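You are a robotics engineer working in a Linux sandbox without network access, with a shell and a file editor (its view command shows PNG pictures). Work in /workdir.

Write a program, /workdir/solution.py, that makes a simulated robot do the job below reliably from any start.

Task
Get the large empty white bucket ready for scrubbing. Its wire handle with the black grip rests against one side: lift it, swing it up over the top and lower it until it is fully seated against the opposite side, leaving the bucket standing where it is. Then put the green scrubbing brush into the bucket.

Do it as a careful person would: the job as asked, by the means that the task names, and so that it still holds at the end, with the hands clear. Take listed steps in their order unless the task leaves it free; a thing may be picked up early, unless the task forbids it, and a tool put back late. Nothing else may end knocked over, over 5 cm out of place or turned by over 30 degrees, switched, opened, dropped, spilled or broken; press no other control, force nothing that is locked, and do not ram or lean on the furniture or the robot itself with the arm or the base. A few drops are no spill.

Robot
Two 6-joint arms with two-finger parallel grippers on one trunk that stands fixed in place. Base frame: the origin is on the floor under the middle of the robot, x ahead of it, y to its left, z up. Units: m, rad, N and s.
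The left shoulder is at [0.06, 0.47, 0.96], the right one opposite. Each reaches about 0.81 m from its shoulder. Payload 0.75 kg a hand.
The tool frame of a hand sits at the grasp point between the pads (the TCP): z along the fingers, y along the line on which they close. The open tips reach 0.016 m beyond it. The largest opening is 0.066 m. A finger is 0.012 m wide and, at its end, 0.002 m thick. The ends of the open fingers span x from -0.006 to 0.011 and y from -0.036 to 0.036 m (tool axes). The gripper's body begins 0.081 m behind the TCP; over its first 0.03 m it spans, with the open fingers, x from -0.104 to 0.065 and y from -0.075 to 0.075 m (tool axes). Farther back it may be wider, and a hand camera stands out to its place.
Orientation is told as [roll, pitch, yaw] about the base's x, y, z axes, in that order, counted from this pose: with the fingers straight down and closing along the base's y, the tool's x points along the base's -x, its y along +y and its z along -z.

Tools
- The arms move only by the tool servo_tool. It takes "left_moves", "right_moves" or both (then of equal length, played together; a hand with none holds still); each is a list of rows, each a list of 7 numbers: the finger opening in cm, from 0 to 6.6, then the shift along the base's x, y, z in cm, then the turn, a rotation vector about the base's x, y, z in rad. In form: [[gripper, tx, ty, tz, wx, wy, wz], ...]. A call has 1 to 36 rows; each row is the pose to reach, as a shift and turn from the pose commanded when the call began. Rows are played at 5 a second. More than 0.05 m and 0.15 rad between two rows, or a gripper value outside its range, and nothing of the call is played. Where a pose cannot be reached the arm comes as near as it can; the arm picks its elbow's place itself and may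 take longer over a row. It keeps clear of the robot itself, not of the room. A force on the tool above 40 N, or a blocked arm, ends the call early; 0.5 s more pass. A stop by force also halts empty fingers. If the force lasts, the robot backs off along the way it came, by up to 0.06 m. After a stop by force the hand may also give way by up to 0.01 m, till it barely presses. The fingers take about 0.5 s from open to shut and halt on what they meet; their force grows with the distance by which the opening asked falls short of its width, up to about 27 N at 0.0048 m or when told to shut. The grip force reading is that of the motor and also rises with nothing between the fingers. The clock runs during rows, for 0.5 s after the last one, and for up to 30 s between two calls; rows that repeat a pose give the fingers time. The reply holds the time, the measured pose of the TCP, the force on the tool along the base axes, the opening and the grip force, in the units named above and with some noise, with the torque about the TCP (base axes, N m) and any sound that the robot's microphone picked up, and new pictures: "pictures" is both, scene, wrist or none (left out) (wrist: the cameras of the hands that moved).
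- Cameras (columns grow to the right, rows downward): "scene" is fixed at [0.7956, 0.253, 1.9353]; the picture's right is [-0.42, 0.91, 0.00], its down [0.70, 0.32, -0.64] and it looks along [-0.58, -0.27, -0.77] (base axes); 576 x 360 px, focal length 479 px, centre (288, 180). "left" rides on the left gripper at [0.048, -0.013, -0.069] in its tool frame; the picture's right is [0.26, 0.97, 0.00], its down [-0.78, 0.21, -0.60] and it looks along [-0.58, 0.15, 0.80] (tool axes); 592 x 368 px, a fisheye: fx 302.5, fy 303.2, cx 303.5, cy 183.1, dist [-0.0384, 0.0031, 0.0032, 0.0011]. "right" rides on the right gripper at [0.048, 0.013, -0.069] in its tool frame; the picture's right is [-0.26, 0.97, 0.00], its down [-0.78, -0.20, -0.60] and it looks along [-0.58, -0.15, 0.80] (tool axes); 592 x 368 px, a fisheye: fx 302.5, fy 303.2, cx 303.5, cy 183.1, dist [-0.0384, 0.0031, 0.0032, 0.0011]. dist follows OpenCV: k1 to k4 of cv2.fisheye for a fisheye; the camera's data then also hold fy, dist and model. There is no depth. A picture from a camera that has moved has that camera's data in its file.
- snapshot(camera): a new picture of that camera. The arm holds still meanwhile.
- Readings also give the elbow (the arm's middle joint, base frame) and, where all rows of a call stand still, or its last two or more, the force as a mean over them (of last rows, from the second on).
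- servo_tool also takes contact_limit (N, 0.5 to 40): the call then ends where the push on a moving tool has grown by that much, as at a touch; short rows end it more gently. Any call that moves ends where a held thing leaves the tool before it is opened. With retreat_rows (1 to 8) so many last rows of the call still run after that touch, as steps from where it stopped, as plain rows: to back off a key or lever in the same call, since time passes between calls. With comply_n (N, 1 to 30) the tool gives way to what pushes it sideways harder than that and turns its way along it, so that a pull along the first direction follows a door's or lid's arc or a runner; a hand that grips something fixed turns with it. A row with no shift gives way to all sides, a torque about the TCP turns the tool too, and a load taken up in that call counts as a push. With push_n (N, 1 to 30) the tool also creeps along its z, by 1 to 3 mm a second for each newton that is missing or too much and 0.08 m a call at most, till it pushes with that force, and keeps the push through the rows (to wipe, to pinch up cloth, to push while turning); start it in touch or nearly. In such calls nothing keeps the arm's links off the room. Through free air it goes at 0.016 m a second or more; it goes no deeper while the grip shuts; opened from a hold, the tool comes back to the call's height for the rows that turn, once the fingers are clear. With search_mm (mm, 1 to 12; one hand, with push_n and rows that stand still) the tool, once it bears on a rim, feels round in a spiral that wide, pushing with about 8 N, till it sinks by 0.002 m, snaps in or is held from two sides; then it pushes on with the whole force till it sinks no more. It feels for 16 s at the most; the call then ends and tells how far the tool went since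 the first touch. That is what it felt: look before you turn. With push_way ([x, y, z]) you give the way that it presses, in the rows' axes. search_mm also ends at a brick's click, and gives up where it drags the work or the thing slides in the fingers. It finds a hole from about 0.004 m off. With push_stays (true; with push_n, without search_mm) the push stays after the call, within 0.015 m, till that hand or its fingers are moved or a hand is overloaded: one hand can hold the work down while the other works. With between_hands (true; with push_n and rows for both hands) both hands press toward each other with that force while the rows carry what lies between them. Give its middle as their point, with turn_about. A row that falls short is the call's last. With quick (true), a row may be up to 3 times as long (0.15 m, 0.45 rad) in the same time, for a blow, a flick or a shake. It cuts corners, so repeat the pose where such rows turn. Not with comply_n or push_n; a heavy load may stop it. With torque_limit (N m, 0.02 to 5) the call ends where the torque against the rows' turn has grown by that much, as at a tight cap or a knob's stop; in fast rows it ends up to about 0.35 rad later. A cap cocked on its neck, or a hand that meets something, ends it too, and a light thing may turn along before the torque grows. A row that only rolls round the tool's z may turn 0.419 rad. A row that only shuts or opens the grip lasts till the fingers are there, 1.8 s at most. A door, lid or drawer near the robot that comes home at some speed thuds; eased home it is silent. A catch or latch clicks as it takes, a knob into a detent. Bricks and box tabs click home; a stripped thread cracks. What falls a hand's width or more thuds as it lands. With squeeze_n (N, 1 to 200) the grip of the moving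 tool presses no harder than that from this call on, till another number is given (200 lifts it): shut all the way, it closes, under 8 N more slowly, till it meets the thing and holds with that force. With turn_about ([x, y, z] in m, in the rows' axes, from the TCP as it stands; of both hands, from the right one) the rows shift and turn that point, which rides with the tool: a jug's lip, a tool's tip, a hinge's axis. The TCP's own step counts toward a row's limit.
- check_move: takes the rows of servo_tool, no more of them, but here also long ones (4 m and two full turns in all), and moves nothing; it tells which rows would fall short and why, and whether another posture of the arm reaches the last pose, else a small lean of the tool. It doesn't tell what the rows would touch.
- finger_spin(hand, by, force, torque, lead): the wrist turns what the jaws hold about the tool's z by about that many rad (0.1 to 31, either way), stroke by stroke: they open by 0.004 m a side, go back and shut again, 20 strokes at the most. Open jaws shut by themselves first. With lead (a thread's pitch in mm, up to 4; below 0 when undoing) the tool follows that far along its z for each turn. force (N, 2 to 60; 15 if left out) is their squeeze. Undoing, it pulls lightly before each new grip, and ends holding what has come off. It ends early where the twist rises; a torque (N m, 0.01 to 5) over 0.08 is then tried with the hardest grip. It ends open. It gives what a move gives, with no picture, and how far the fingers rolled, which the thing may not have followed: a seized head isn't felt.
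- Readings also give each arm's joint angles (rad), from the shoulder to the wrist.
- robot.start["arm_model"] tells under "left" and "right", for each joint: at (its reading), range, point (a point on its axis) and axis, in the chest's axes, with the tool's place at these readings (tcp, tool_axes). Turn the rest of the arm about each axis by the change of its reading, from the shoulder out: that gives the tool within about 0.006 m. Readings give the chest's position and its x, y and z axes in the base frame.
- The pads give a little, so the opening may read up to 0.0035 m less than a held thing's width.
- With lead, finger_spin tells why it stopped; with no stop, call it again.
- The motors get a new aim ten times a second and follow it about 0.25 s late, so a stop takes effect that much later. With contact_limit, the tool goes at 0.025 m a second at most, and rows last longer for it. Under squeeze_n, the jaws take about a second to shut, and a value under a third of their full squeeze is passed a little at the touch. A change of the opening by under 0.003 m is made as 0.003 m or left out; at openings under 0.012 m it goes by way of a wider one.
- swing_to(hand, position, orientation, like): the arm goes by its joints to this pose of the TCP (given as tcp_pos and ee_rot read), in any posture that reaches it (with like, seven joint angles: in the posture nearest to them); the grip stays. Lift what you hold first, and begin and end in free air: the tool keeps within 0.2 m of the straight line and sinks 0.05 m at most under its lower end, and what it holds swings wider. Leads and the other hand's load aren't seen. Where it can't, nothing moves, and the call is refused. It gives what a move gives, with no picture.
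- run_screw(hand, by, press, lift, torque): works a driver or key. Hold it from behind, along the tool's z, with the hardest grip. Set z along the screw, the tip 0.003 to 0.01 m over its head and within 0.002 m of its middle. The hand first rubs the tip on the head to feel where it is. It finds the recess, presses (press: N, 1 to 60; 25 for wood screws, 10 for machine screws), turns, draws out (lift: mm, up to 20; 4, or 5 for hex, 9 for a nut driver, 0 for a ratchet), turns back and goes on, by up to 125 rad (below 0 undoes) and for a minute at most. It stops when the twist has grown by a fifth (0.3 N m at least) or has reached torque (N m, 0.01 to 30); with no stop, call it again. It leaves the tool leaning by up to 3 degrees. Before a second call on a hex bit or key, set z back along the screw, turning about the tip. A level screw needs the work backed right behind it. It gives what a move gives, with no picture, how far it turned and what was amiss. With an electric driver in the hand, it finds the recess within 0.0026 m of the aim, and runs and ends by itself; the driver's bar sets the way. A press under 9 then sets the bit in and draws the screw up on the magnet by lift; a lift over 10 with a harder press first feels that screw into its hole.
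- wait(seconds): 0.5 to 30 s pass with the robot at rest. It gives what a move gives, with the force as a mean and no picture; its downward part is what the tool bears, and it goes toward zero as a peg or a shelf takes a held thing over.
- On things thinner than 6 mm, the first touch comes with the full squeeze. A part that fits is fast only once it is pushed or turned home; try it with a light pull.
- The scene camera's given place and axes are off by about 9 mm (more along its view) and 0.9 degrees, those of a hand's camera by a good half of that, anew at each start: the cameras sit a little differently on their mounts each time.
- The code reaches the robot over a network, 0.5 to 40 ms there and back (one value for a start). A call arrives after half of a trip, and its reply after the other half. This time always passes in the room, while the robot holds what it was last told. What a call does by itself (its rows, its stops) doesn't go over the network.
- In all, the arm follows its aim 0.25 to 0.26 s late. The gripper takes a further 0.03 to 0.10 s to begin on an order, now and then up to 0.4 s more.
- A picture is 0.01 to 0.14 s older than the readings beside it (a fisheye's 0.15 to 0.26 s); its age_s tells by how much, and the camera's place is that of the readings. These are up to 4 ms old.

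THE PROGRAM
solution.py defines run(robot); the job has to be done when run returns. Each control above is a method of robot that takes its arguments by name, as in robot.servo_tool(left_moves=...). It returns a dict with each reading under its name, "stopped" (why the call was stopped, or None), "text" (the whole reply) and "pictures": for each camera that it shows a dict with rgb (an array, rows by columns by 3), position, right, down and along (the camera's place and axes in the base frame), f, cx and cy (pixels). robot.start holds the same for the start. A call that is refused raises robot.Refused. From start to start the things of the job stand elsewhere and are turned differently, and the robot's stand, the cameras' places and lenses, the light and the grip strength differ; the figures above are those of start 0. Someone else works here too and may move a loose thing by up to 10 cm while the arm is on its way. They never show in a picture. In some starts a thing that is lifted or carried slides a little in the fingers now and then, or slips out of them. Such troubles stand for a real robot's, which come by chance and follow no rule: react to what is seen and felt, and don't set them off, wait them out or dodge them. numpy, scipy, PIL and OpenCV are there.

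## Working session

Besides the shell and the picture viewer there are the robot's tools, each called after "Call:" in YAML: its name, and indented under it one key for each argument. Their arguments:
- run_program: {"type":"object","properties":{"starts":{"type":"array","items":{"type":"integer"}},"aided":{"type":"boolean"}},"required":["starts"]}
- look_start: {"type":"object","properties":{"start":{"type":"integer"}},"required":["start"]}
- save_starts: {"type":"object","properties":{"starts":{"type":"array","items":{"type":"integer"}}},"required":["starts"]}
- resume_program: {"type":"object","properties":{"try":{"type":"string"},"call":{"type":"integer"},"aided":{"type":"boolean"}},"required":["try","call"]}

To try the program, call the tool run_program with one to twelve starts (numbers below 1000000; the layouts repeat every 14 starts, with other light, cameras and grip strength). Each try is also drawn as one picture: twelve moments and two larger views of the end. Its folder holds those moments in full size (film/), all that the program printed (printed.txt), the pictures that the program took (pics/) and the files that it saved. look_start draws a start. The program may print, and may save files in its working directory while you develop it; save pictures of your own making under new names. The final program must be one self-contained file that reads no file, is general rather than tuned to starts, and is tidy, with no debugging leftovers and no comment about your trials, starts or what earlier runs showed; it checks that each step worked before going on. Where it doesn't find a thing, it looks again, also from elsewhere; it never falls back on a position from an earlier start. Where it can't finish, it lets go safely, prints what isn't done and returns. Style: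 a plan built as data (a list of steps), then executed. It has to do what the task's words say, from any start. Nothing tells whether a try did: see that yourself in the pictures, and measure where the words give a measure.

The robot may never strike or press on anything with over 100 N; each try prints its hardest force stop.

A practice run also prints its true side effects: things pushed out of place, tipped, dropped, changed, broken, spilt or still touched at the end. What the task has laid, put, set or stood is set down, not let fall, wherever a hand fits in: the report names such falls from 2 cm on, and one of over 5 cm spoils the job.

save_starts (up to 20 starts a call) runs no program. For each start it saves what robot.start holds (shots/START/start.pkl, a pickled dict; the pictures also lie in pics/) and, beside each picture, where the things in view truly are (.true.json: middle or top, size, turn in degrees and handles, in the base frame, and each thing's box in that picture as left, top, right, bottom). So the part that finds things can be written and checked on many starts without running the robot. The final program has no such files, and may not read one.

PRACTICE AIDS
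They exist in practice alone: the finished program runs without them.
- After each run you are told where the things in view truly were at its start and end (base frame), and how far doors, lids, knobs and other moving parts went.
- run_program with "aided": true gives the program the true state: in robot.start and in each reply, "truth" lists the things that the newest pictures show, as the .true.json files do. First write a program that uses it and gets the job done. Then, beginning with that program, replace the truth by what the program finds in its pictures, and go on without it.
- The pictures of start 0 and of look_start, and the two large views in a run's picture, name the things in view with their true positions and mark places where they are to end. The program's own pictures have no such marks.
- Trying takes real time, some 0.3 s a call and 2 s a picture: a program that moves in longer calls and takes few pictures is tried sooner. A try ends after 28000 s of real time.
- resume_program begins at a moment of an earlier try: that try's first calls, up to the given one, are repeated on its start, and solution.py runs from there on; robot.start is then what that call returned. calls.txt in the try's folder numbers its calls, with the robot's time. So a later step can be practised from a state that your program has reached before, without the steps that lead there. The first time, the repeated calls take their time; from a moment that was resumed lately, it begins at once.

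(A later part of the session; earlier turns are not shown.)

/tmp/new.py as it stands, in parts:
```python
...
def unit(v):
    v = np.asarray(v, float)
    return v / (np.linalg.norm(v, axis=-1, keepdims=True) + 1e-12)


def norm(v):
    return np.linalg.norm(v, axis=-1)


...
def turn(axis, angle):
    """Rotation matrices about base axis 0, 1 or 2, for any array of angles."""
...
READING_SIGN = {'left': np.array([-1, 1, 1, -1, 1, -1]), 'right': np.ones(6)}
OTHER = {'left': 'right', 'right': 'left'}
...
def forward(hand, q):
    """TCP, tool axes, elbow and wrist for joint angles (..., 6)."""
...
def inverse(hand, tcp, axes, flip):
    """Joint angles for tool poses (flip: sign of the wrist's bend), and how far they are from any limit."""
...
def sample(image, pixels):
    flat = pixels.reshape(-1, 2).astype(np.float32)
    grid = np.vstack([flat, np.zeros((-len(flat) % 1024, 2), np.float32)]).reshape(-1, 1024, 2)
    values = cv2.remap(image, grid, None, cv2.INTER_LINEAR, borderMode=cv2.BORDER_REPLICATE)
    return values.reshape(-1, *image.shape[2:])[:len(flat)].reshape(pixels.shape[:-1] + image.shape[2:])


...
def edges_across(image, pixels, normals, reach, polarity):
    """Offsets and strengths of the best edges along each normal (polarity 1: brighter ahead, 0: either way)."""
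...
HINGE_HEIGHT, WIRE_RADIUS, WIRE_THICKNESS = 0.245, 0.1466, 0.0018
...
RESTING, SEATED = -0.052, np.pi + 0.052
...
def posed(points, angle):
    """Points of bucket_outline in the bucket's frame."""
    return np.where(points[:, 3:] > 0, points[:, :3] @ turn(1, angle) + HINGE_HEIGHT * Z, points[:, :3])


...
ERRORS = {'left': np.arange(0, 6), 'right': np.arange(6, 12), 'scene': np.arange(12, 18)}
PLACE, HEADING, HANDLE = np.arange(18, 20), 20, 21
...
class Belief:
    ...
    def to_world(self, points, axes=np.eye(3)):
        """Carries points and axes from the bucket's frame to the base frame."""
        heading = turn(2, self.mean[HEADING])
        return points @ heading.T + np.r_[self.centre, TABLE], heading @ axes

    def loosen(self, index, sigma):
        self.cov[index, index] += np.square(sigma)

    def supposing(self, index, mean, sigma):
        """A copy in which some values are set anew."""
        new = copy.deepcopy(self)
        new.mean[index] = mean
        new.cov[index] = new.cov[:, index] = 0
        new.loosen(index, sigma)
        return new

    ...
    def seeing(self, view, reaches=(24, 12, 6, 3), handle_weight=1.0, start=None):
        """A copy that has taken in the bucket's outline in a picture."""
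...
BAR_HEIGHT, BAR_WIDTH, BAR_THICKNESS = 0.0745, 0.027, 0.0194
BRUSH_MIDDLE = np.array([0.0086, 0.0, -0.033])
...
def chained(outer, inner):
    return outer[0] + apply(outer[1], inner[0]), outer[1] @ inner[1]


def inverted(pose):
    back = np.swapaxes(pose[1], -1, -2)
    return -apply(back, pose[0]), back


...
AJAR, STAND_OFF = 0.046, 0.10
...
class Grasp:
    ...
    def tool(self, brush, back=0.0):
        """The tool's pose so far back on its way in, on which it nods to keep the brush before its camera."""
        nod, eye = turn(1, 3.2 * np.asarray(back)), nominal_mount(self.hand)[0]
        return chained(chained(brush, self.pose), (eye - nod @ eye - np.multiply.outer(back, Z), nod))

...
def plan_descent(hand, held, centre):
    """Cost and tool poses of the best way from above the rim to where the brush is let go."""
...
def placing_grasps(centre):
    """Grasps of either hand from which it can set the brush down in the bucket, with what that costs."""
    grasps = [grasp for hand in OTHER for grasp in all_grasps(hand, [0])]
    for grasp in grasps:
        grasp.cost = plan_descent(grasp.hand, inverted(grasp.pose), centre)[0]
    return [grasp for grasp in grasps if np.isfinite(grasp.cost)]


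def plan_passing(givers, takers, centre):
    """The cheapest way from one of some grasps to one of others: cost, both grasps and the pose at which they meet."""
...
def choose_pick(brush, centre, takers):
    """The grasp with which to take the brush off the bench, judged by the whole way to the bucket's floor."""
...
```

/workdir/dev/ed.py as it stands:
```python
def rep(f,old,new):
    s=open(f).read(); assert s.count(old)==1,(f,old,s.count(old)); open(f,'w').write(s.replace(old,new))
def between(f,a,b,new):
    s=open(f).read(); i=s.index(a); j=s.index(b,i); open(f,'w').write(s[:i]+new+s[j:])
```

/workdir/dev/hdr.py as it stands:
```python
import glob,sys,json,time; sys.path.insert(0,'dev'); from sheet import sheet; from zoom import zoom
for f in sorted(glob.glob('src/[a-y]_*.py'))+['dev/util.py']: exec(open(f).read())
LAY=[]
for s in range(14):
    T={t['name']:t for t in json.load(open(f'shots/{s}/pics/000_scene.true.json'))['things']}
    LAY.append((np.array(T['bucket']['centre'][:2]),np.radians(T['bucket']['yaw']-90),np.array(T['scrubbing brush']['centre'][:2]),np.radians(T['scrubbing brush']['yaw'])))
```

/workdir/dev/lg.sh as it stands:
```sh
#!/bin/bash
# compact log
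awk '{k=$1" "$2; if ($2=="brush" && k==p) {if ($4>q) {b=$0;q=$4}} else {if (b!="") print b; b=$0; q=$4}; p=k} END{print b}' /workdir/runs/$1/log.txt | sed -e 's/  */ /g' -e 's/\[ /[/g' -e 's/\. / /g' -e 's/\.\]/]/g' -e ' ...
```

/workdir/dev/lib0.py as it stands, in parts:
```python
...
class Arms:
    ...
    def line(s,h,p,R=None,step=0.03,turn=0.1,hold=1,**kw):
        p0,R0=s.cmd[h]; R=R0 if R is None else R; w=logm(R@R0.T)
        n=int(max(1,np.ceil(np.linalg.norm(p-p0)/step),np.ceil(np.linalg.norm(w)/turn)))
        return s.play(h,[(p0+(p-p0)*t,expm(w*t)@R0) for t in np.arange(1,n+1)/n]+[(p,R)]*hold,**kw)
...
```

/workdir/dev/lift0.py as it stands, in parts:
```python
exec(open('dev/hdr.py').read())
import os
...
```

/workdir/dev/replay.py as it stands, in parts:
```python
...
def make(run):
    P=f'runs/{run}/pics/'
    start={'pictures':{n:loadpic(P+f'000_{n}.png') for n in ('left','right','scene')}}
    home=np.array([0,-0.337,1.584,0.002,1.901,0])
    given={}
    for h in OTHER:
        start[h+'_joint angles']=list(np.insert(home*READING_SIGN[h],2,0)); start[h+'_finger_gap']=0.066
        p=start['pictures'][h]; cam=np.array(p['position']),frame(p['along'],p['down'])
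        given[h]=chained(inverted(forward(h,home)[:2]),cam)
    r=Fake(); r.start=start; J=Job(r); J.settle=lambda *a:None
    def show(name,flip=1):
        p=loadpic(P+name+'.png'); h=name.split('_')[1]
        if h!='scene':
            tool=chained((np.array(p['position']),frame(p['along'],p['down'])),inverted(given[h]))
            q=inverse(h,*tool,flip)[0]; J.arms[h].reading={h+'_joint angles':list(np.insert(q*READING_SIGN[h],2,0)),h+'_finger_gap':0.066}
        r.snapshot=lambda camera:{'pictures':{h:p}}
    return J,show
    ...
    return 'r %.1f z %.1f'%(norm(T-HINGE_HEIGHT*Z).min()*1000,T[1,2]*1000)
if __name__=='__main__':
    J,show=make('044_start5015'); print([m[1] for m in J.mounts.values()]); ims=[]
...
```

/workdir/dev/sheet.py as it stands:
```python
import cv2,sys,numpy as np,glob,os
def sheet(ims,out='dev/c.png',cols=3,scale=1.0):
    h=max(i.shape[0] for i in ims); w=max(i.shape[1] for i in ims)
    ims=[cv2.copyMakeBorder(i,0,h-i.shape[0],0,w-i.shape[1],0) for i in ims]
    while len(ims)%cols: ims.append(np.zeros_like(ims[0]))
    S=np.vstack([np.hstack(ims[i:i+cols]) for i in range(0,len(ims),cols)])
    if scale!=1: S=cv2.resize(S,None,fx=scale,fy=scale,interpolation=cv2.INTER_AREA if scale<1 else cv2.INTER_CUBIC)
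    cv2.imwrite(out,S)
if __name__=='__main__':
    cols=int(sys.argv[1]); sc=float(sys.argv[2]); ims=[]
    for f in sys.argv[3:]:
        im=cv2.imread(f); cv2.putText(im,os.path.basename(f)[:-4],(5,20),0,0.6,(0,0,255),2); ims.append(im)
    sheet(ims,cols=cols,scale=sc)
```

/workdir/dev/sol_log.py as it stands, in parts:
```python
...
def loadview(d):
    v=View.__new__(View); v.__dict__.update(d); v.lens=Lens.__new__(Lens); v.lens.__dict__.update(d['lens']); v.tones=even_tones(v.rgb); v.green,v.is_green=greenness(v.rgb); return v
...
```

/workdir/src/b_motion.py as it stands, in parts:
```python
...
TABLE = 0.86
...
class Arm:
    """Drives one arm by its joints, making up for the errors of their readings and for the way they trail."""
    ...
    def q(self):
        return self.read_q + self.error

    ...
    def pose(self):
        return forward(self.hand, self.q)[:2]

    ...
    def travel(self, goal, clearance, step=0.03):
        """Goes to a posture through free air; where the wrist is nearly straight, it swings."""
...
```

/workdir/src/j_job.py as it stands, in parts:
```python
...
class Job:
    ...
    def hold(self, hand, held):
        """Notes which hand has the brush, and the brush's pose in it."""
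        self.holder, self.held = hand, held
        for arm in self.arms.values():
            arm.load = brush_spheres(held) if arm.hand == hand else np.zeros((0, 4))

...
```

```bash
cd /workdir && cat > dev/lift1.py <<'EOF'
exec(open('dev/hdr.py').read())
D=[d for d in pickle.load(open('dev/lifts.pkl','rb')) if d['step'].startswith('lift')]
out=[]
for d in D:
    v=loadview(d['v']); B=Belief(); B.__dict__.update(copy.deepcopy(d['b']))
    tcp,R=forward(v.name,v.q+B.mean[ERRORS[v.name]])[:2]
    T=(np.array([tcp+R@[.0039,y*.033,.016] for y in (1,-1)])-[*B.centre,TABLE])@turn(2,B.mean[HEADING]); T=T[T[:,2].argmin()]
    raised=np.arctan2(T[2]+.0018-HINGE_HEIGHT,T[0])
    if not .25<raised<.9: print('skip',d['run'],d['i'],raised); continue
    B.loosen(np.r_[PLACE,HEADING],[.001,.001,.005])
    fits=[B.supposing(HANDLE,a,s).seeing(v,(30,14,6,3)) for a,s in ((RESTING,.01),(raised,.08))]
    out.append(dict(d,raised=raised,fits=[vars(f) for f in fits]))
pickle.dump(out,open('dev/lifts2.pkl','wb')); print(len(out))
EOF
time python3 dev/lift1.py
cat > dev/lift2.py <<'EOF'
exec(open('dev/hdr.py').read())
def wire_contrast(view,belief,reach=6):
    errors=belief.mean[ERRORS[view.name]]
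    halves=[belief.to_world(posed(np.c_[turn(2,side*np.linspace(0.4,1.4,40))[...,0]*WIRE_RADIUS,np.ones(40)],belief.mean[HANDLE]))[0] for side in (-1,1)]
    pixels=view.pixels(errors,min(halves,key=lambda half:norm(half-view.pose(errors)[0]).mean()))
    normals=unit(np.gradient(pixels,axis=0))[:,::-1]*[1,-1]
    strength=edges_across(view.tones,pixels,normals,reach,np.zeros(len(pixels)))[1].max(1)
    seen=sample(view.blind,pixels)<0.5
    return (strength@seen)/max(seen.sum(),1),seen.sum()
if __name__=='__main__':
  for d in pickle.load(open('dev/lifts2.pkl','rb')):
    v=loadview(d['v']); F=[]
    for f in d['fits']:
        B=Belief(); B.__dict__.update(f); F.append(B)
    c=[wire_contrast(v,B,r) for B,r in zip(F,(10,10))]
    up=d['psi']>.15 if d['psi'] is not None else None
    print('%-14s %2d %s up %-5s raised %.2f fit %.2f  dsupport %5.1f  rest %.2f (%2d) raised %.2f (%2d)'%(d['run'],d['i'],'dry ' if d['first'] else 'lift',up,d['raised'],F[1].mean[HANDLE],F[1].support+12*np.sin(F[1].mean[HANDLE])-F[0].support,*c[0],*c[1]))
EOF
python3 dev/lift2.py | sort -k3,3 -k1,1
```

```text
112
027_start100    5 dry  up None  raised 0.43 fit 0.44  dsupport  42.0  rest 0.16 (12) raised 0.93 (19)
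027_start101    5 dry  up None  raised 0.44 fit 0.45  dsupport  25.5  rest 0.45 (15) raised 0.92 (19)
027_start102    5 dry  up None  raised 0.43 fit 0.45  dsupport  30.1  rest 0.36 (22) raised 0.92 (20)
027_start103    5 dry  up None  raised 0.36 fit 0.37  dsupport  30.7  rest 0.27 (12) raised 0.90 (10)
027_start104    5 dry  up None  raised 0.38 fit 0.40  dsupport  34.6  rest 0.37 (13) raised 0.90 (14)
027_start105    5 dry  up None  raised 0.42 fit 0.45  dsupport  32.2  rest 0.47 (15) raised 0.94 (18)
027_start106    5 dry  up None  raised 0.42 fit 0.38  dsupport  20.0  rest 0.46 (12) raised 0.89 (13)
027_start107    6 dry  up None  raised 0.43 fit 0.42  dsupport  30.4  rest 0.45 (24) raised 0.93 (20)
027_start107   12 dry  up None  raised 0.40 fit 0.40  dsupport  32.1  rest 0.55 (26) raised 0.94 (19)
027_start108    5 dry  up None  raised 0.44 fit 0.39  dsupport -10.0  rest 0.83 (12) raised 0.39 (12)
027_start108   11 dry  up None  raised 0.43 fit 0.45  dsupport  44.8  rest 0.24 (11) raised 0.92 (19)
027_start109    5 dry  up None  raised 0.43 fit 0.46  dsupport  49.0  rest 0.31 (14) raised 0.92 (19)
027_start110    5 dry  up None  raised 0.36 fit 0.36  dsupport  37.3  rest 0.34 (10) raised 0.91 ( 8)
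027_start111    5 dry  up None  raised 0.43 fit 0.42  dsupport  36.4  rest 0.66 (24) raised 0.94 (21)
028_start103    5 dry  up True  raised 0.37 fit 0.38  dsupport  32.2  rest 0.25 (13) raised 0.90 (12)
028_start104    5 dry  up False raised 0.40 fit 0.32  dsupport  -5.1  rest 0.88 (13) raised 0.19 ( 9)
028_start104   11 dry  up False raised 0.37 fit 0.29  dsupport  -3.6  rest 0.88 (13) raised 0.20 ( 9)
028_start104   17 dry  up True  raised 0.37 fit 0.39  dsupport  38.3  rest 0.39 (12) raised 0.90 (14)
028_start110    5 dry  up True  raised 0.38 fit 0.38  dsupport  35.3  rest 0.32 ( 9) raised 0.92 (11)
029_start104    4 dry  up False raised 0.43 fit 0.51  dsupport  -2.6  rest 0.87 (18) raised 0.34 (22)
029_start107    5 dry  up False raised 0.43 fit 0.49  dsupport -19.7  rest 0.88 (22) raised 0.50 (24)
029_start107   11 dry  up False raised 0.44 fit 0.43  dsupport -25.2  rest 0.89 (22) raised 0.63 (25)
029_start107   17 dry  up False raised 0.43 fit 0.40  dsupport -16.0  rest 0.90 (22) raised 0.62 (25)
029_start107   23 dry  up False raised 0.44 fit 0.44  dsupport -25.3  rest 0.90 (22) raised 0.58 (25)
029_start108    4 dry  up False raised 0.42 fit 0.35  dsupport  -6.9  rest 0.81 (12) raised 0.32 (12)
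029_start14     4 dry  up False raised 0.38 fit 0.43  dsupport -11.3  rest 0.88 (12) raised 0.04 (20)
029_start15     4 dry  up False raised 0.42 fit 0.42  dsupport -12.6  rest 0.90 (20) raised 0.25 (27)
029_start18     5 dry  up False raised 0.42 fit 0.29  dsupport   5.3  rest 0.94 (13) raised 0.63 ( 8)
029_start19     4 dry  up False raised 0.40 fit 0.50  dsupport  -5.8  rest 0.94 (15) raised 0.40 (20)
029_start2      4 dry  up False raised 0.44 fit 0.40  dsupport  -0.4  rest 0.95 (11) raised 0.28 (19)
029_start25     4 dry  up False raised 0.43 fit 0.44  dsupport  -7.9  rest 0.83 ( 8) raised 0.34 (20)
029_start27     5 dry  up False raised 0.48 fit 0.52  dsupport  -9.8  rest 0.80 (16) raised 0.46 (24)
030_start102    4 dry  up None  raised 0.41 fit 0.46  dsupport  -5.2  rest 0.91 (16) raised 0.47 (20)
030_start104    4 dry  up None  raised 0.42 fit 0.38  dsupport   1.5  rest 0.44 (16) raised 0.60 (21)
030_start107    5 dry  up None  raised 0.43 fit 0.39  dsupport -21.8  rest 0.89 (22) raised 0.50 (17)
030_start111    4 dry  up None  raised 0.47 fit 0.35  dsupport  -4.1  rest 0.84 (23) raised 0.33 (11)
030_start112    4 dry  up None  raised 0.46 fit 0.47  dsupport  -8.6  rest 0.89 (14) raised 0.27 (29)
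030_start113    4 dry  up None  raised 0.43 fit 0.52  dsupport  -9.0  rest 0.88 (12) raised 0.10 (24)
030_start115    4 dry  up None  raised 0.40 fit 0.38  dsupport   3.4  rest 0.94 (17) raised 0.16 (12)
030_start118    5 dry  up None  raised 0.44 fit 0.48  dsupport  -8.2  rest 0.86 (17) raised 0.33 (23)
030_start119    4 dry  up None  raised 0.43 fit 0.48  dsupport -17.0  rest 0.90 (17) raised 0.44 (22)
030_start121    4 dry  up None  raised 0.45 fit 0.41  dsupport -13.6  rest 0.87 (16) raised 0.54 (13)
030_start122    4 dry  up None  raised 0.43 fit 0.41  dsupport -17.1  rest 0.76 (15) raised 0.31 (20)
030_start125    4 dry  up None  raised 0.43 fit 0.25  dsupport -14.5  rest 0.81 (21) raised 0.81 (12)
033_start104    4 dry  up None  raised 0.43 fit 0.50  dsupport  -3.4  rest 0.88 (17) raised 0.34 (22)
033_start118    4 dry  up None  raised 0.42 fit 0.43  dsupport  -9.0  rest 0.84 (18) raised 0.43 (20)
033_start119    5 dry  up None  raised 0.42 fit 0.54  dsupport  -4.9  rest 0.87 (15) raised 0.45 (17)
033_start121    4 dry  up None  raised 0.45 fit 0.42  dsupport -14.8  rest 0.89 (17) raised 0.51 (12)
033_start128    4 dry  up None  raised 0.40 fit 0.47  dsupport  -6.7  rest 0.94 (16) raised 0.31 (20)
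033_start131    4 dry  up None  raised 0.39 fit 0.46  dsupport  -1.9  rest 0.92 (13) raised 0.03 (15)
033_start132    4 dry  up None  raised 0.42 fit 0.35  dsupport  -1.3  rest 0.80 (14) raised 0.15 (11)
033_start134    4 dry  up None  raised 0.37 fit 0.42  dsupport -10.6  rest 0.92 (11) raised 0.31 (15)
033_start135    4 dry  up None  raised 0.43 fit 0.44  dsupport -18.7  rest 0.89 (18) raised 0.50 (22)
033_start137    4 dry  up None  raised 0.46 fit 0.43  dsupport   3.8  rest 0.87 (12) raised 0.36 (14)
033_start138    4 dry  up None  raised 0.41 fit 0.40  dsupport   2.9  rest 0.94 (14) raised 0.26 (18)
033_start139    4 dry  up None  raised 0.44 fit 0.30  dsupport -16.1  rest 0.81 (19) raised 0.41 (10)
043_start202    4 dry  up None  raised 0.43 fit 0.40  dsupport  -6.7  rest 0.83 (15) raised 0.31 (16)
043_start205    4 dry  up None  raised 0.45 fit 0.43  dsupport -25.6  rest 0.90 (19) raised 0.70 (23)
043_start207    4 dry  up None  raised 0.45 fit 0.43  dsupport  -4.6  rest 0.86 (13) raised 0.41 (18)
043_start210    4 dry  up None  raised 0.46 fit 0.52  dsupport  -3.3  rest 0.90 (14) raised 0.16 (29)
043_start211    4 dry  up None  raised 0.43 fit 0.47  dsupport -10.2  rest 0.91 (15) raised 0.22 (24)
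043_start3014   5 dry  up None  raised 0.38 fit 0.37  dsupport   1.0  rest 0.88 (15) raised 0.49 (17)
045_start5007   4 dry  up False raised 0.43 fit 0.37  dsupport -16.5  rest 0.89 (17) raised 0.42 (15)
045_start5009   4 dry  up False raised 0.42 fit 0.42  dsupport  -1.7  rest 0.84 (12) raised 0.40 (20)
045_start5015   4 dry  up False raised 0.41 fit 0.39  dsupport   5.8  rest 0.94 (13) raised 0.27 (12)
029_start104    5 lift up True  raised 0.43 fit 0.44  dsupport  40.7  rest 0.36 (16) raised 0.90 (19)
029_start107    6 lift up True  raised 0.43 fit 0.43  dsupport  23.3  rest 0.47 (24) raised 0.93 (20)
029_start107   12 lift up True  raised 0.42 fit 0.43  dsupport  19.2  rest 0.46 (24) raised 0.93 (21)
029_start107   18 lift up True  raised 0.41 fit 0.41  dsupport  21.4  rest 0.49 (24) raised 0.93 (19)
029_start107   24 lift up True  raised 0.42 fit 0.41  dsupport  13.3  rest 0.49 (24) raised 0.93 (20)
029_start108    5 lift up True  raised 0.42 fit 0.43  dsupport  45.0  rest 0.28 (10) raised 0.93 (19)
029_start14     5 lift up True  raised 0.39 fit 0.40  dsupport  37.7  rest 0.14 (11) raised 0.92 (15)
029_start15     5 lift up True  raised 0.44 fit 0.44  dsupport  47.2  rest 0.09 (18) raised 0.93 (21)
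029_start18     6 lift up True  raised 0.43 fit 0.43  dsupport  24.9  rest 0.43 (12) raised 0.93 (16)
029_start19     5 lift up True  raised 0.40 fit 0.40  dsupport  33.1  rest 0.40 (14) raised 0.92 (15)
029_start2      5 lift up True  raised 0.43 fit 0.42  dsupport  42.8  rest 0.21 (10) raised 0.93 (16)
029_start25     5 lift up True  raised 0.44 fit 0.45  dsupport  42.9  rest 0.35 ( 4) raised 0.91 (15)
029_start27     6 lift up True  raised 0.45 fit 0.46  dsupport  43.5  rest 0.47 (12) raised 0.93 (21)
030_start102    5 lift up None  raised 0.40 fit 0.41  dsupport  29.5  rest 0.39 (18) raised 0.91 (16)
030_start104    5 lift up None  raised 0.43 fit 0.51  dsupport  -3.5  rest 0.47 (16) raised 0.35 (23)
030_start104    6 lift up None  raised 0.42 fit 0.42  dsupport  14.9  rest 0.37 (16) raised 0.88 (19)
030_start107    6 lift up None  raised 0.41 fit 0.39  dsupport  21.7  rest 0.49 (24) raised 0.93 (21)
030_start111    5 lift up None  raised 0.46 fit 0.48  dsupport  43.0  rest 0.45 (20) raised 0.94 (25)
030_start112    5 lift up None  raised 0.46 fit 0.47  dsupport  39.3  rest 0.28 (14) raised 0.93 (23)
030_start113    5 lift up None  raised 0.42 fit 0.43  dsupport  44.6  rest 0.11 (11) raised 0.93 (18)
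030_start115    5 lift up None  raised 0.40 fit 0.40  dsupport  30.1  rest 0.36 (16) raised 0.92 (14)
030_start118    6 lift up None  raised 0.43 fit 0.44  dsupport  47.4  rest 0.29 (16) raised 0.91 (20)
030_start119    5 lift up None  raised 0.43 fit 0.42  dsupport  25.6  rest 0.36 (16) raised 0.87 (15)
030_start121    5 lift up None  raised 0.41 fit 0.42  dsupport  37.2  rest 0.59 (13) raised 0.91 (18)
030_start122    5 lift up None  raised 0.43 fit 0.44  dsupport  41.4  rest 0.32 (14) raised 0.91 (19)
030_start125    5 lift up None  raised 0.42 fit 0.41  dsupport  33.3  rest 0.44 (22) raised 0.91 (20)
033_start104    5 lift up None  raised 0.43 fit 0.44  dsupport  39.1  rest 0.34 (16) raised 0.90 (20)
033_start118    5 lift up None  raised 0.43 fit 0.43  dsupport  46.3  rest 0.31 (16) raised 0.91 (20)
033_start119    6 lift up None  raised 0.41 fit 0.42  dsupport  24.0  rest 0.42 (17) raised 0.90 (14)
033_start121    5 lift up None  raised 0.42 fit 0.41  dsupport  38.9  rest 0.40 (14) raised 0.91 (16)
033_start128    5 lift up None  raised 0.39 fit 0.39  dsupport  36.4  rest 0.25 (15) raised 0.92 (15)
033_start131    5 lift up None  raised 0.37 fit 0.37  dsupport  30.1  rest 0.31 (14) raised 0.91 (13)
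033_start132    5 lift up None  raised 0.40 fit 0.43  dsupport  44.8  rest 0.16 (12) raised 0.92 (19)
033_start134    5 lift up None  raised 0.37 fit 0.37  dsupport  20.4  rest 0.42 (13) raised 0.92 (11)
033_start135    5 lift up None  raised 0.42 fit 0.42  dsupport  38.8  rest 0.40 (21) raised 0.94 (19)
033_start137    5 lift up None  raised 0.44 fit 0.46  dsupport  38.0  rest 0.36 (11) raised 0.90 (18)
033_start138    5 lift up None  raised 0.40 fit 0.41  dsupport  37.4  rest 0.38 (13) raised 0.92 (14)
033_start139    5 lift up None  raised 0.42 fit 0.43  dsupport  39.9  rest 0.42 (17) raised 0.93 (20)
043_start202    5 lift up None  raised 0.42 fit 0.44  dsupport  48.5  rest 0.24 (14) raised 0.93 (18)
043_start205    5 lift up None  raised 0.42 fit 0.43  dsupport  39.7  rest 0.54 (23) raised 0.93 (20)
043_start207    5 lift up None  raised 0.43 fit 0.43  dsupport  45.2  rest 0.32 (11) raised 0.92 (17)
043_start210    5 lift up None  raised 0.47 fit 0.47  dsupport  37.7  rest 0.18 (12) raised 0.92 (22)
043_start211    5 lift up None  raised 0.43 fit 0.43  dsupport  33.0  rest 0.31 (14) raised 0.93 (19)
043_start3014   6 lift up None  raised 0.43 fit 0.43  dsupport  27.3  rest 0.49 (16) raised 0.91 (13)
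045_start5007   5 lift up True  raised 0.41 fit 0.43  dsupport  37.4  rest 0.55 (14) raised 0.92 (17)
045_start5009   5 lift up True  raised 0.45 fit 0.46  dsupport  46.9  rest 0.17 (11) raised 0.91 (17)
045_start5015   5 lift up True  raised 0.41 fit 0.40  dsupport  30.0  rest 0.37 (12) raised 0.93 (14)
real	0m11.776s
user	0m18.657s
sys	0m0.364s
```

```bash
cd /workdir && cat > dev/lift3.py <<'EOF'
exec(open('dev/lift2.py').read().split("if __name__")[0])
out=[]
for f in sorted(glob.glob('runs/0[34][0-9]_*/log.pkl')+glob.glob('runs/029_*/log.pkl')):
    run=f.split('/')[1]; L=pickle.load(open(f,'rb'))
    if not L or len(L[0])<4: continue
    for i,(vd,b,t,step) in enumerate(L[:-1]):
        if not step or not step.startswith(('lift','swing','lower','see the handle')) or vd['name']=='scene': continue
        v=loadview(vd); v.blind=np.maximum(v.blind,cv2.dilate(v.is_green.astype(np.float32),np.ones((9,9))))
        B=Belief(); B.__dict__.update(copy.deepcopy(b)); end=L[i+1][1]['mean'][HANDLE]
        B.loosen(np.r_[PLACE,HEADING],[.001,.001,.005]); reaches=(30,14,6,3)
        if step.startswith('lift'): angles=(RESTING,.42)
        elif step.startswith('swing'): angles=(RESTING,end-.2,end,end+.2,SEATED)
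        elif step.startswith('lower'): angles=(end,SEATED) if end<3.12 else (SEATED-.3,SEATED-.05)
        else: angles=(RESTING,SEATED); reaches=(60,30,12,6,3)
        F=[B.supposing(HANDLE,a,.01 if a in (RESTING,SEATED) else .08).seeing(v,reaches) for a in angles]
        out.append((run,i,step[:5],end,np.array([[f.mean[HANDLE],f.support]+[wire_contrast(v,f,r)[0] for r in (6,10)] for f in F])))
pickle.dump(out,open('dev/lifts3.pkl','wb')); print(len(out))
EOF
time python3 dev/lift3.py
cat > dev/lift4.py <<'EOF'
import pickle,numpy as np
np.set_printoptions(suppress=True,precision=2,linewidth=200)
O=pickle.load(open('dev/lifts3.pkl','rb'))
for bias,w,c in ((12,0,2),(12,40,2),(0,40,2),(0,60,2),(0,60,3),(0,100,2),(0,100,3),(6,60,3)):
    s=''
    for kind in ('lift ','swing','lower','see t'):
        M=[]
        for run,i,step,end,F in O:
            if step!=kind: continue
            sc=F[:,1]+bias*np.sin(F[:,0])+w*F[:,c]; ok=abs(F[:,0]-end)<.1
            if ok.any() and not ok.all(): M.append((sc[ok].max()-sc[~ok].max(),run,i))
        M.sort(); s+=' | %s n%d '%(kind,len(M))+' '.join('%.0f'%m[0] for m in M[:5])+' (%s %d)'%M[0][1:]
    print(bias,w,c,s)
EOF
python3 dev/lift4.py
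```

```text
441
12 0 2  | lift  n93 -21 -19 -19 -10 -5 (029_start107 12) | swing n166 -1 7 8 8 9 (030_start119 7) | lower n114 10 10 11 12 12 (043_start210 11) | see t n68 7 9 11 11 12 (030_start102 14)
12 40 2  | lift  n93 -42 -38 -38 -30 -5 (029_start107 12) | swing n166 -28 8 18 21 21 (030_start119 7) | lower n114 11 19 21 22 25 (043_start210 11) | see t n68 9 15 16 17 18 (030_start102 14)
0 40 2  | lift  n93 -36 -33 -33 -24 -0 (029_start107 12) | swing n166 -28 -2 6 9 11 (030_start119 7) | lower n114 9 19 22 25 27 (043_start210 11) | see t n68 9 15 16 17 18 (030_start102 14)
0 60 2  | lift  n93 -46 -42 -42 -34 -1 (029_start107 12) | swing n166 -43 -7 5 8 11 (030_start119 7) | lower n114 10 19 27 30 31 (043_start210 11) | see t n68 10 13 18 18 19 (030_start102 14)
0 60 3  | lift  n93 -43 -41 -41 -31 -10 (029_start107 12) | swing n166 -48 9 10 14 14 (030_start119 7) | lower n114 13 19 22 23 23 (043_start210 11) | see t n68 8 12 12 13 14 (030_start102 14)
0 100 2  | lift  n93 -67 -62 -60 -53 -2 (029_start107 12) | swing n166 -72 -18 5 7 11 (030_start119 7) | lower n114 11 19 29 35 36 (043_start210 11) | see t n68 9 12 17 21 21 (030_start125 14)
0 100 3  | lift  n93 -62 -60 -58 -48 -17 (029_start107 12) | swing n166 -82 11 12 16 16 (030_start119 7) | lower n114 16 22 23 23 24 (043_start210 11) | see t n68 8 10 11 12 13 (030_start102 14)
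6 60 3  | lift  n93 -46 -44 -43 -33 -13 (029_start107 12) | swing n166 -48 15 16 20 20 (030_start119 7) | lower n114 14 17 22 22 23 (043_start210 11) | see t n68 8 12 12 13 14 (030_start102 14)
real	1m17.805s
user	2m12.615s
sys	0m0.646s
```

```bash
cd /workdir && cat >> dev/lift4.py <<'EOF'
for run,i,step,end,F in O:
    sc=F[:,1]+12*np.sin(F[:,0])+40*F[:,2]; ok=abs(F[:,0]-end)<.1
    if ok.any() and not ok.all() and sc[ok].max()-sc[~ok].max()<12: print(run,i,step,'end %.2f'%end); print(np.c_[F,sc])
EOF
python3 dev/lift4.py | tail -n +9; dev/lg.sh 030_start119 | sed -n 8,20p;  dev/lg.sh 029_start107 | sed -n 8,22p; python3 dev/sheet.py 3 1 runs/030_start119/fit07.jpg runs/030_start104/fit04.jpg runs/030_start104/fit05.jpg
```

```text
029_start107 6 lift  end -0.05
[[-0.05 14.25  0.43  0.47 30.64]
 [ 0.43 27.33  0.92  0.93 68.91]]
029_start107 12 lift  end -0.04
[[-0.05 11.52  0.41  0.46 27.34]
 [ 0.44 26.89  0.93  0.93 69.04]]
029_start107 18 lift  end -0.05
[[-0.06 11.13  0.43  0.49 27.43]
 [ 0.42 25.    0.89  0.93 65.55]]
029_start107 24 lift  end -0.05
[[-0.05 16.65  0.44  0.5  33.49]
 [ 0.41 21.63  0.92  0.93 63.22]]
030_start102 14 see t end 3.19
[[-0.06 46.29  0.76  0.91 75.8 ]
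 [ 3.19 53.6   0.8   0.92 84.89]]
030_start104 4 lift  end -0.05
[[-0.05 26.45  0.42  0.44 42.42]
 [ 0.37 25.99  0.44  0.61 47.73]]
030_start104 5 lift  end -0.05
[[-0.05 26.12  0.41  0.47 42.07]
 [ 0.44 20.99  0.45  0.58 44.18]]
030_start104 7 swing end 0.94
[[-0.06 29.08  0.69  0.72 56.18]
 [ 0.73 32.3   0.2   0.24 48.45]
 [ 0.95 37.84  0.42  0.74 64.57]
 [ 1.18 21.8   0.43  0.45 49.94]
 [ 3.19 34.44  0.    0.   33.81]]
030_start119 7 swing end -0.05
[[-0.05 24.11  0.    0.   23.49]
 [-0.25 24.11  0.    0.   21.12]
 [-0.05 24.11  0.    0.   23.49]
 [ 0.15 22.56  0.    0.   24.3 ]
 [ 3.2  22.52  0.74  0.83 51.32]]
043_start210 11 lower end 3.03
[[ 3.04 25.06  0.79  0.9  57.86]
 [ 3.19 17.02  0.76  0.82 46.9 ]]
 swing right 1 1 0.7 0.15 0.0 [0.89, 0.77]
 3 look q 0.62 r [3 4 -1 -15 6 49] r 207.3 z 295.1 > r 203.4 z 292.3 psi -0.06 [0.444 -0.069] 119 
== lift the handle 21.7
 4 look q 0.56 r [3 2 -9 -11 12 34] r 151.1 z 291.4 > r 152.1 z 294.7 psi -0.05 [0.443 -0.07 ] 119 
 5 look q 0.46 r [2 7 -14 -12 14 29] r 136.8 z 288.0 > r 136.0 z 287.6 psi 0.42 [0.442 -0.072] 119 
== swing the handle over the top 42.1
 6 look q 0.59 r [6 -4 10 -9 14 42] r 135.0 z 330.1 > r 136.9 z 327.9 psi 0.96 [0.443 -0.072] 120 
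 7 look q 0.60 r [8 -2 -0 -12 37 36] r 137.0 z 344.2 > r 135.5 z 344.5 psi -0.05 [0.441 -0.076] 116 
Could not swing the handle over the top: the handle slipped back.
== back off 53.2
== find the bucket 56.7
 recover q 0.50 lead 14 psi 3.19
 9 found q 0.50 r [7 -2 1 -6 21 40] > r 293.1 z 446.7 psi 3.19 [0.437 -0.071] 117 
 3 look q 0.59 r [11 -13 5 35 -38 7] r 288.2 z 443.3 > r 297.9 z 440.3 psi -0.05 [0.491 -0.032] 111 | psi -0.05 [0.49, -0.046] 111 t0
 swing right 1 1 0.7 0.6 0.0 [0.93, 0.77]
 4 look q 0.62 r [10 -16 -2 55 -40 -4] r 207.5 z 294.9 > r 209.2 z 295.0 psi -0.05 [0.492 -0.034] 112 | psi -0.05 [0.49, -0.046] 111 t0
== lift the handle 40.6
 5 look q 0.57 r [4 -8 7 28 -56 15] r 149.3 z 292.3 > r 144.5 z 289.5 psi -0.05 [0.491 -0.032] 112 | psi -0.05 [0.49, -0.046] 111 t0
 6 UNSEEN q 0.57 r [4 -8 7 28 -56 15] > r 134.4 z 287.0 psi -0.05 [0.491 -0.032] 112 | psi 0.42 [0.49, -0.046] 111 t0
Could not lift the handle: the bucket is not where it was.
== back off 61.1
== find the bucket 64.9
 recover q 0.59 lead 28 psi -0.05
 8 found q 0.59 r [5 -15 1 24 -27 19] > r 296.9 z 446.3 psi -0.05 [0.491 -0.04 ] 111 | psi -0.05 [0.489, -0.046] 112 t0
== reach for the handle 74.2
 swing right 1 1 0.7 0.6 0.0 [0.93, 0.77]
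 9 look q 0.60 r [6 1 -3 12 -36 32] r 286.0 z 442.2 > r 285.6 z 438.9 psi -0.06 [0.497 -0.037] 110 | psi -0.05 [0.489, -0.046] 112 t0
 swing right 1 1 0.7 0.6 0.0 [0.93, 0.77]
```

View /workdir/dev/c.png

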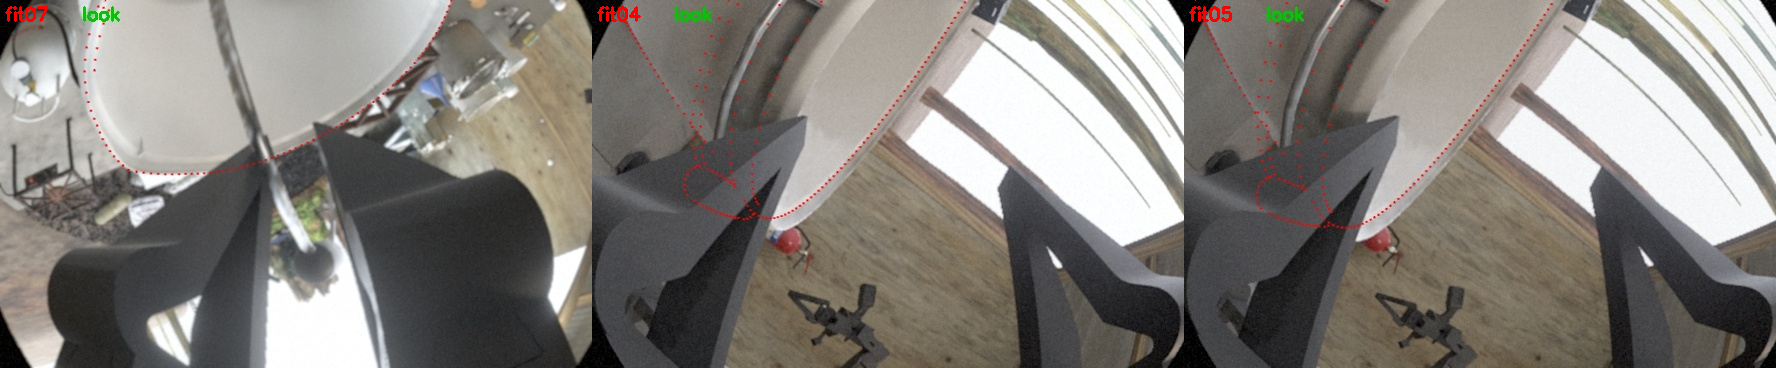

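```bash
cd /workdir && python3 - <<'EOF'
import sys; sys.path.insert(0,'dev')
from ed import *
print(open('src/d_bucket.py').read()[-2600:])
EOF
cat > dev/carry0.py <<'EOF'
exec(open('dev/hdr.py').read())
import os
EDGE=[.23,.235,.237,.27,.34,.245,.225,.245,.275,.32,.22,.225,.28,.24]
HOME=np.array([0,-0.337,1.584,0.002,1.901,0])
class Fake:
    class Refused(Exception): pass
def setq(J,h,q,gap): J.arms[h].reading={h+'_joint angles':list(np.insert(q*READING_SIGN[h],2,0)),h+'_finger_gap':gap}
def job(c):
    J=Job.__new__(Job); r=Fake(); r.start={}
    for h in OTHER: r.start[h+'_joint angles']=list(np.insert(HOME*READING_SIGN[h],2,0)); r.start[h+'_finger_gap']=.066
    J.robot=r; J.arms={h:Arm(r,h) for h in OTHER}; J.belief=Belief(); J.belief.mean[PLACE]=c; J.belief.mean[HANDLE]=SEATED; J.brush=None; J.holder=None; J.way_in={}
    for A in J.arms.values():
        def follow(path,step=.01,gaps=None,A=A): J.log.append((A.hand,path)); setq(J,A.hand,path[-1],A.opening); return True
        def swing(q,A=A): J.log.append((A.hand,q[None])); J.swung+=1; setq(J,A.hand,q,A.opening); return True
        A.follow,A.swing=follow,swing
    return J
def plans(s):
    c,_,b,yaw=LAY[s]; R=turn(2,yaw); brush=(np.r_[b,TABLE+BAR_HEIGHT]-R@[.0086,0,0],R)
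    T=placing_grasps(c); g=choose_pick(brush,c,T); d=plan_descent(g.hand,inverted(g.pose),c)[0]
    cost,_,tk,m=plan_passing([Grasp(g.hand,g.pose,AJAR)],T,c)
    return (brush,vars(g),vars(tk) if cost<d else None,m)
def carry(s,P):
    c=LAY[s][0]; brush,g,tk,m=P; g=Grasp(**g); tk=tk and Grasp(**tk); J=job(c); legs=[]; J.swung=0
    def leg(g,start,goal):
        setq(J,g.hand,inverse(g.hand,*start,1)[0],.025); J.hold(g.hand,inverted(g.pose)); q0=J.arms[g.hand].q; J.log=[]
        J.travel(g.hand,*goal); q=np.vstack([q0]+[p for _,p in J.log]); p,R=chained(forward(g.hand,q)[:2],J.held)
        legs.append(p+R@BRUSH_MIDDLE); setq(J,g.hand,HOME,.066)
    t,R=g.tool(brush); at=(t+.05*Z,R)
    if tk: leg(g,at,g.tool(m)); g=tk; at=g.tool(m)
    t,R=plan_descent(g.hand,inverted(g.pose),c)[1]; leg(g,at,(t[0],R[0]))
    return legs,J.swung
if __name__=='__main__':
    f='dev/plans_%s.pkl'%sys.argv[1]
    if not os.path.exists(f): pickle.dump([plans(s) for s in range(14)],open(f,'wb'))
    PP=pickle.load(open(f,'rb')); ims=[]
    for s,P in enumerate(PP):
        im=np.full((520,260,3),255,np.uint8); c=LAY[s][0]
        top=lambda p:np.c_[(p[:,0]-.1)*450,(0.5-p[:,1])*400].astype(np.int32); side=lambda p:np.c_[(p[:,0]-.1)*450,515-(p[:,2]-TABLE)*400].astype(np.int32)
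        e=int((EDGE[s]-.1)*450); cv2.line(im,(e,0),(e,310),(0,0,0),1); cv2.line(im,(e,515),(260,515),(0,0,0),2)
        cv2.polylines(im,[top(np.r_[c,0]+turn(2,np.linspace(0,6.3,40))[...,0]*.14)],0,(150,150,150),1)
        cv2.polylines(im,[side(np.array([[c[0]-.104,0,TABLE],[c[0]-.14,0,1.125],[c[0]+.14,0,1.125],[c[0]+.104,0,TABLE]]))],0,(150,150,150),1)
        t=time.time(); txt=''
        for k in range(3):
            try: legs,sw=carry(s,P)
            except Trouble as e: print(s,e); continue
            for p,col in zip(legs[::-1],((0,0,255),(255,0,0))):
                cv2.polylines(im,[top(p)],0,col,1,cv2.LINE_AA); cv2.polylines(im,[side(p)],0,col,1,cv2.LINE_AA)
            txt+=' | '+' '.join('in %.2f up %.2f len %.2f;'%(p[:,0].min()-EDGE[s],p[:,2].max()-.9,norm(np.diff(p,axis=0)).sum()) for p in legs)+(' SWING' if sw else '')
        print(s,P[2] and P[3][0],txt,'%.1fs'%((time.time()-t)/3))
        cv2.putText(im,str(s),(5,20),0,.7,(0,150,0),2); ims.append(cv2.copyMakeBorder(im,0,2,0,2,0))
    sheet(ims,cols=7)
EOF
time python3 dev/carry0.py old
```

```text
[view.name], PLACE, HEADING, HANDLE]

        def outline(x):
            eye = (view.pose(x[:6])[0] - [x[6], x[7], TABLE]) @ turn(2, x[8])
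            return bucket_outline(eye, x[9], handle_weight)

        def project(x, points):
            return view.pixels(x[:6], posed(points, x[9]) @ turn(2, x[8]).T + [x[6], x[7], TABLE])

        before = self.cov[np.ix_(index, index)]
        prior = np.linalg.inv(before)
        fit = align(view.tones, view.blind, outline, project, self.mean[index], prior, reaches,
                    (start or self).mean[index])
        gain = self.cov[:, index] @ prior
        new = copy.deepcopy(self)
        new.mean += gain @ (fit.x - self.mean[index])
        new.cov += gain @ (np.linalg.inv(prior + (fit.information - prior) / 6) - before) @ gain.T
        new.quality, new.support = fit.quality, fit.support
        return new


def best(beliefs):
    return max(beliefs, key=lambda belief: belief.support)


def locate_bucket(belief, view):
    """Searches a picture for the bucket's body anywhere on the bench."""
    return best(belief.supposing(PLACE, place, 0.02).seeing(view, (12, 6, 3), handle_weight=0)
                for place in bucket_candidates(view, belief.mean[ERRORS[view.name]]))


def orient_bucket(belief, view, centred):
    """Tries the handle all round a body that has been found; gives the best belief and its lead over the rest."""
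    tries = [centred.supposing(HEADING, heading, 0.15).seeing(view, (10, 4))
             for heading in np.arange(0, 2 * np.pi, 0.2)]
    heading = best(tries).mean[HEADING]
    rival = best(t for t in tries if abs(wrap(t.mean[HEADING] - heading)) > 0.25)
    fresh = belief.supposing(PLACE, centred.centre, 0.02).supposing(HEADING, heading, 0.05)
    return fresh.seeing(view, (6, 3), start=best(tries)), best(tries).support - rival.support


def recover_handle(body, view):
    """Tries the handle at all the angles at which it can stay, on a bucket whose turn is about known."""
    tries = []
    for (angle, loose), swerve in itertools.product(((RESTING, 0.01), (SEATED, 0.01), (1.4, 0.12), (1.75, 0.12)),
                                                    np.arange(-2, 3) * 0.2):
        guess = body.supposing(HEADING, body.mean[HEADING] + swerve, 0.15).supposing(HANDLE, angle, loose)
        tries.append(guess.seeing(view, (10, 4)))
        tries[-1].support -= 20 * np.sin(angle)  # a raised wire is easily mistaken for the rim
    found = best(tries)
    rival = best(t for t in tries if abs(t.mean[HANDLE] - found.mean[HANDLE]) > 0.8)
    return found, found.support - rival.support

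0 [0.39 0.1  1.  ]  | in 0.13 up 0.08 len 0.07; in 0.05 up 0.38 len 0.65; | in 0.13 up 0.08 len 0.07; in 0.17 up 0.35 len 0.78; | in 0.13 up 0.08 len 0.07; in 0.12 up 0.52 len 0.96; 0.3s
1 [0.39 0.15 1.  ]  | in 0.05 up 0.19 len 0.60; in 0.16 up 0.38 len 0.85; | in -0.11 up 0.42 len 1.33; in 0.07 up 0.38 len 0.74; | in 0.09 up 0.37 len 1.26; in -0.09 up 0.42 len 0.80; 0.8s
2 None  | in 0.10 up 0.58 len 0.85; | in 0.01 up 0.43 len 0.77; | in 0.10 up 0.40 len 0.57; 0.3s
3 [0.39 0.2  1.  ]  | in 0.12 up 0.11 len 0.19; in -0.05 up 0.54 len 0.91; | in 0.12 up 0.11 len 0.19; in -0.12 up 0.39 len 1.05; | in 0.12 up 0.11 len 0.19; in 0.08 up 0.43 len 0.72; 0.3s
4 [0.39 0.15 1.  ]  | in 0.05 up 0.08 len 0.13; in -0.03 up 0.41 len 0.87; | in 0.05 up 0.08 len 0.13; in -0.12 up 0.44 len 0.88; | in 0.05 up 0.08 len 0.13; in -0.10 up 0.52 len 1.12; 0.3s
5 [0.345 0.2   1.   ]  | in 0.12 up 0.10 len 0.23; in -0.07 up 0.56 len 1.23; | in 0.12 up 0.19 len 0.29; in 0.09 up 0.45 len 0.76; | in 0.12 up 0.18 len 0.26; in 0.05 up 0.46 len 0.68; 0.3s
6 [0.435 0.    1.24 ]  | in 0.15 up 0.42 len 0.66; in 0.19 up 0.32 len 0.07; | in 0.15 up 0.36 len 0.58; in 0.19 up 0.32 len 0.07; | in 0.15 up 0.57 len 0.94; in 0.19 up 0.32 len 0.07; 0.4s
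7 [0.345 0.2   1.   ]  | in 0.12 up 0.11 len 0.26; in 0.06 up 0.43 len 0.67; | in 0.04 up 0.19 len 0.43; in 0.02 up 0.48 len 1.03; | in 0.12 up 0.13 len 0.25; in -0.09 up 0.47 len 1.14; 0.3s
8 [0.39 0.2  1.  ]  | in 0.09 up 0.21 len 0.43; in 0.07 up 0.44 len 0.75; | in 0.09 up 0.33 len 0.64; in -0.16 up 0.41 len 1.20; | in 0.07 up 0.20 len 0.46; in -0.08 up 0.42 len 0.75; 0.6s
9 [0.345 0.15  1.   ]  | in 0.01 up 0.08 len 0.23; in -0.15 up 0.52 len 0.87; | in 0.05 up 0.08 len 0.21; in -0.10 up 0.44 len 0.68; | in 0.05 up 0.08 len 0.23; in -0.10 up 0.58 len 1.02; 0.4s
10 None  | in 0.12 up 0.35 len 0.54; | in 0.12 up 0.46 len 0.72; | in 0.12 up 0.35 len 0.57; 0.3s
11 [0.39 0.05 1.24]  | in 0.19 up 0.47 len 0.66; in 0.13 up 0.47 len 0.46; | in 0.16 up 0.47 len 0.69; in 0.04 up 0.38 len 0.32; | in 0.19 up 0.40 len 0.51; in 0.05 up 0.41 len 0.34; 0.3s
12 [0.345 0.2   1.   ]  | in 0.06 up 0.14 len 0.26; in 0.08 up 0.41 len 0.62; | in 0.06 up 0.14 len 0.26; in 0.08 up 0.47 len 0.69; | in 0.06 up 0.10 len 0.19; in 0.05 up 0.44 len 0.70; 0.3s
13 None  | in 0.16 up 0.43 len 0.72; | in 0.15 up 0.41 len 0.62; | in 0.09 up 0.40 len 0.62; 0.2s
real	1m54.834s
user	1m46.277s
sys	0m8.733s
```

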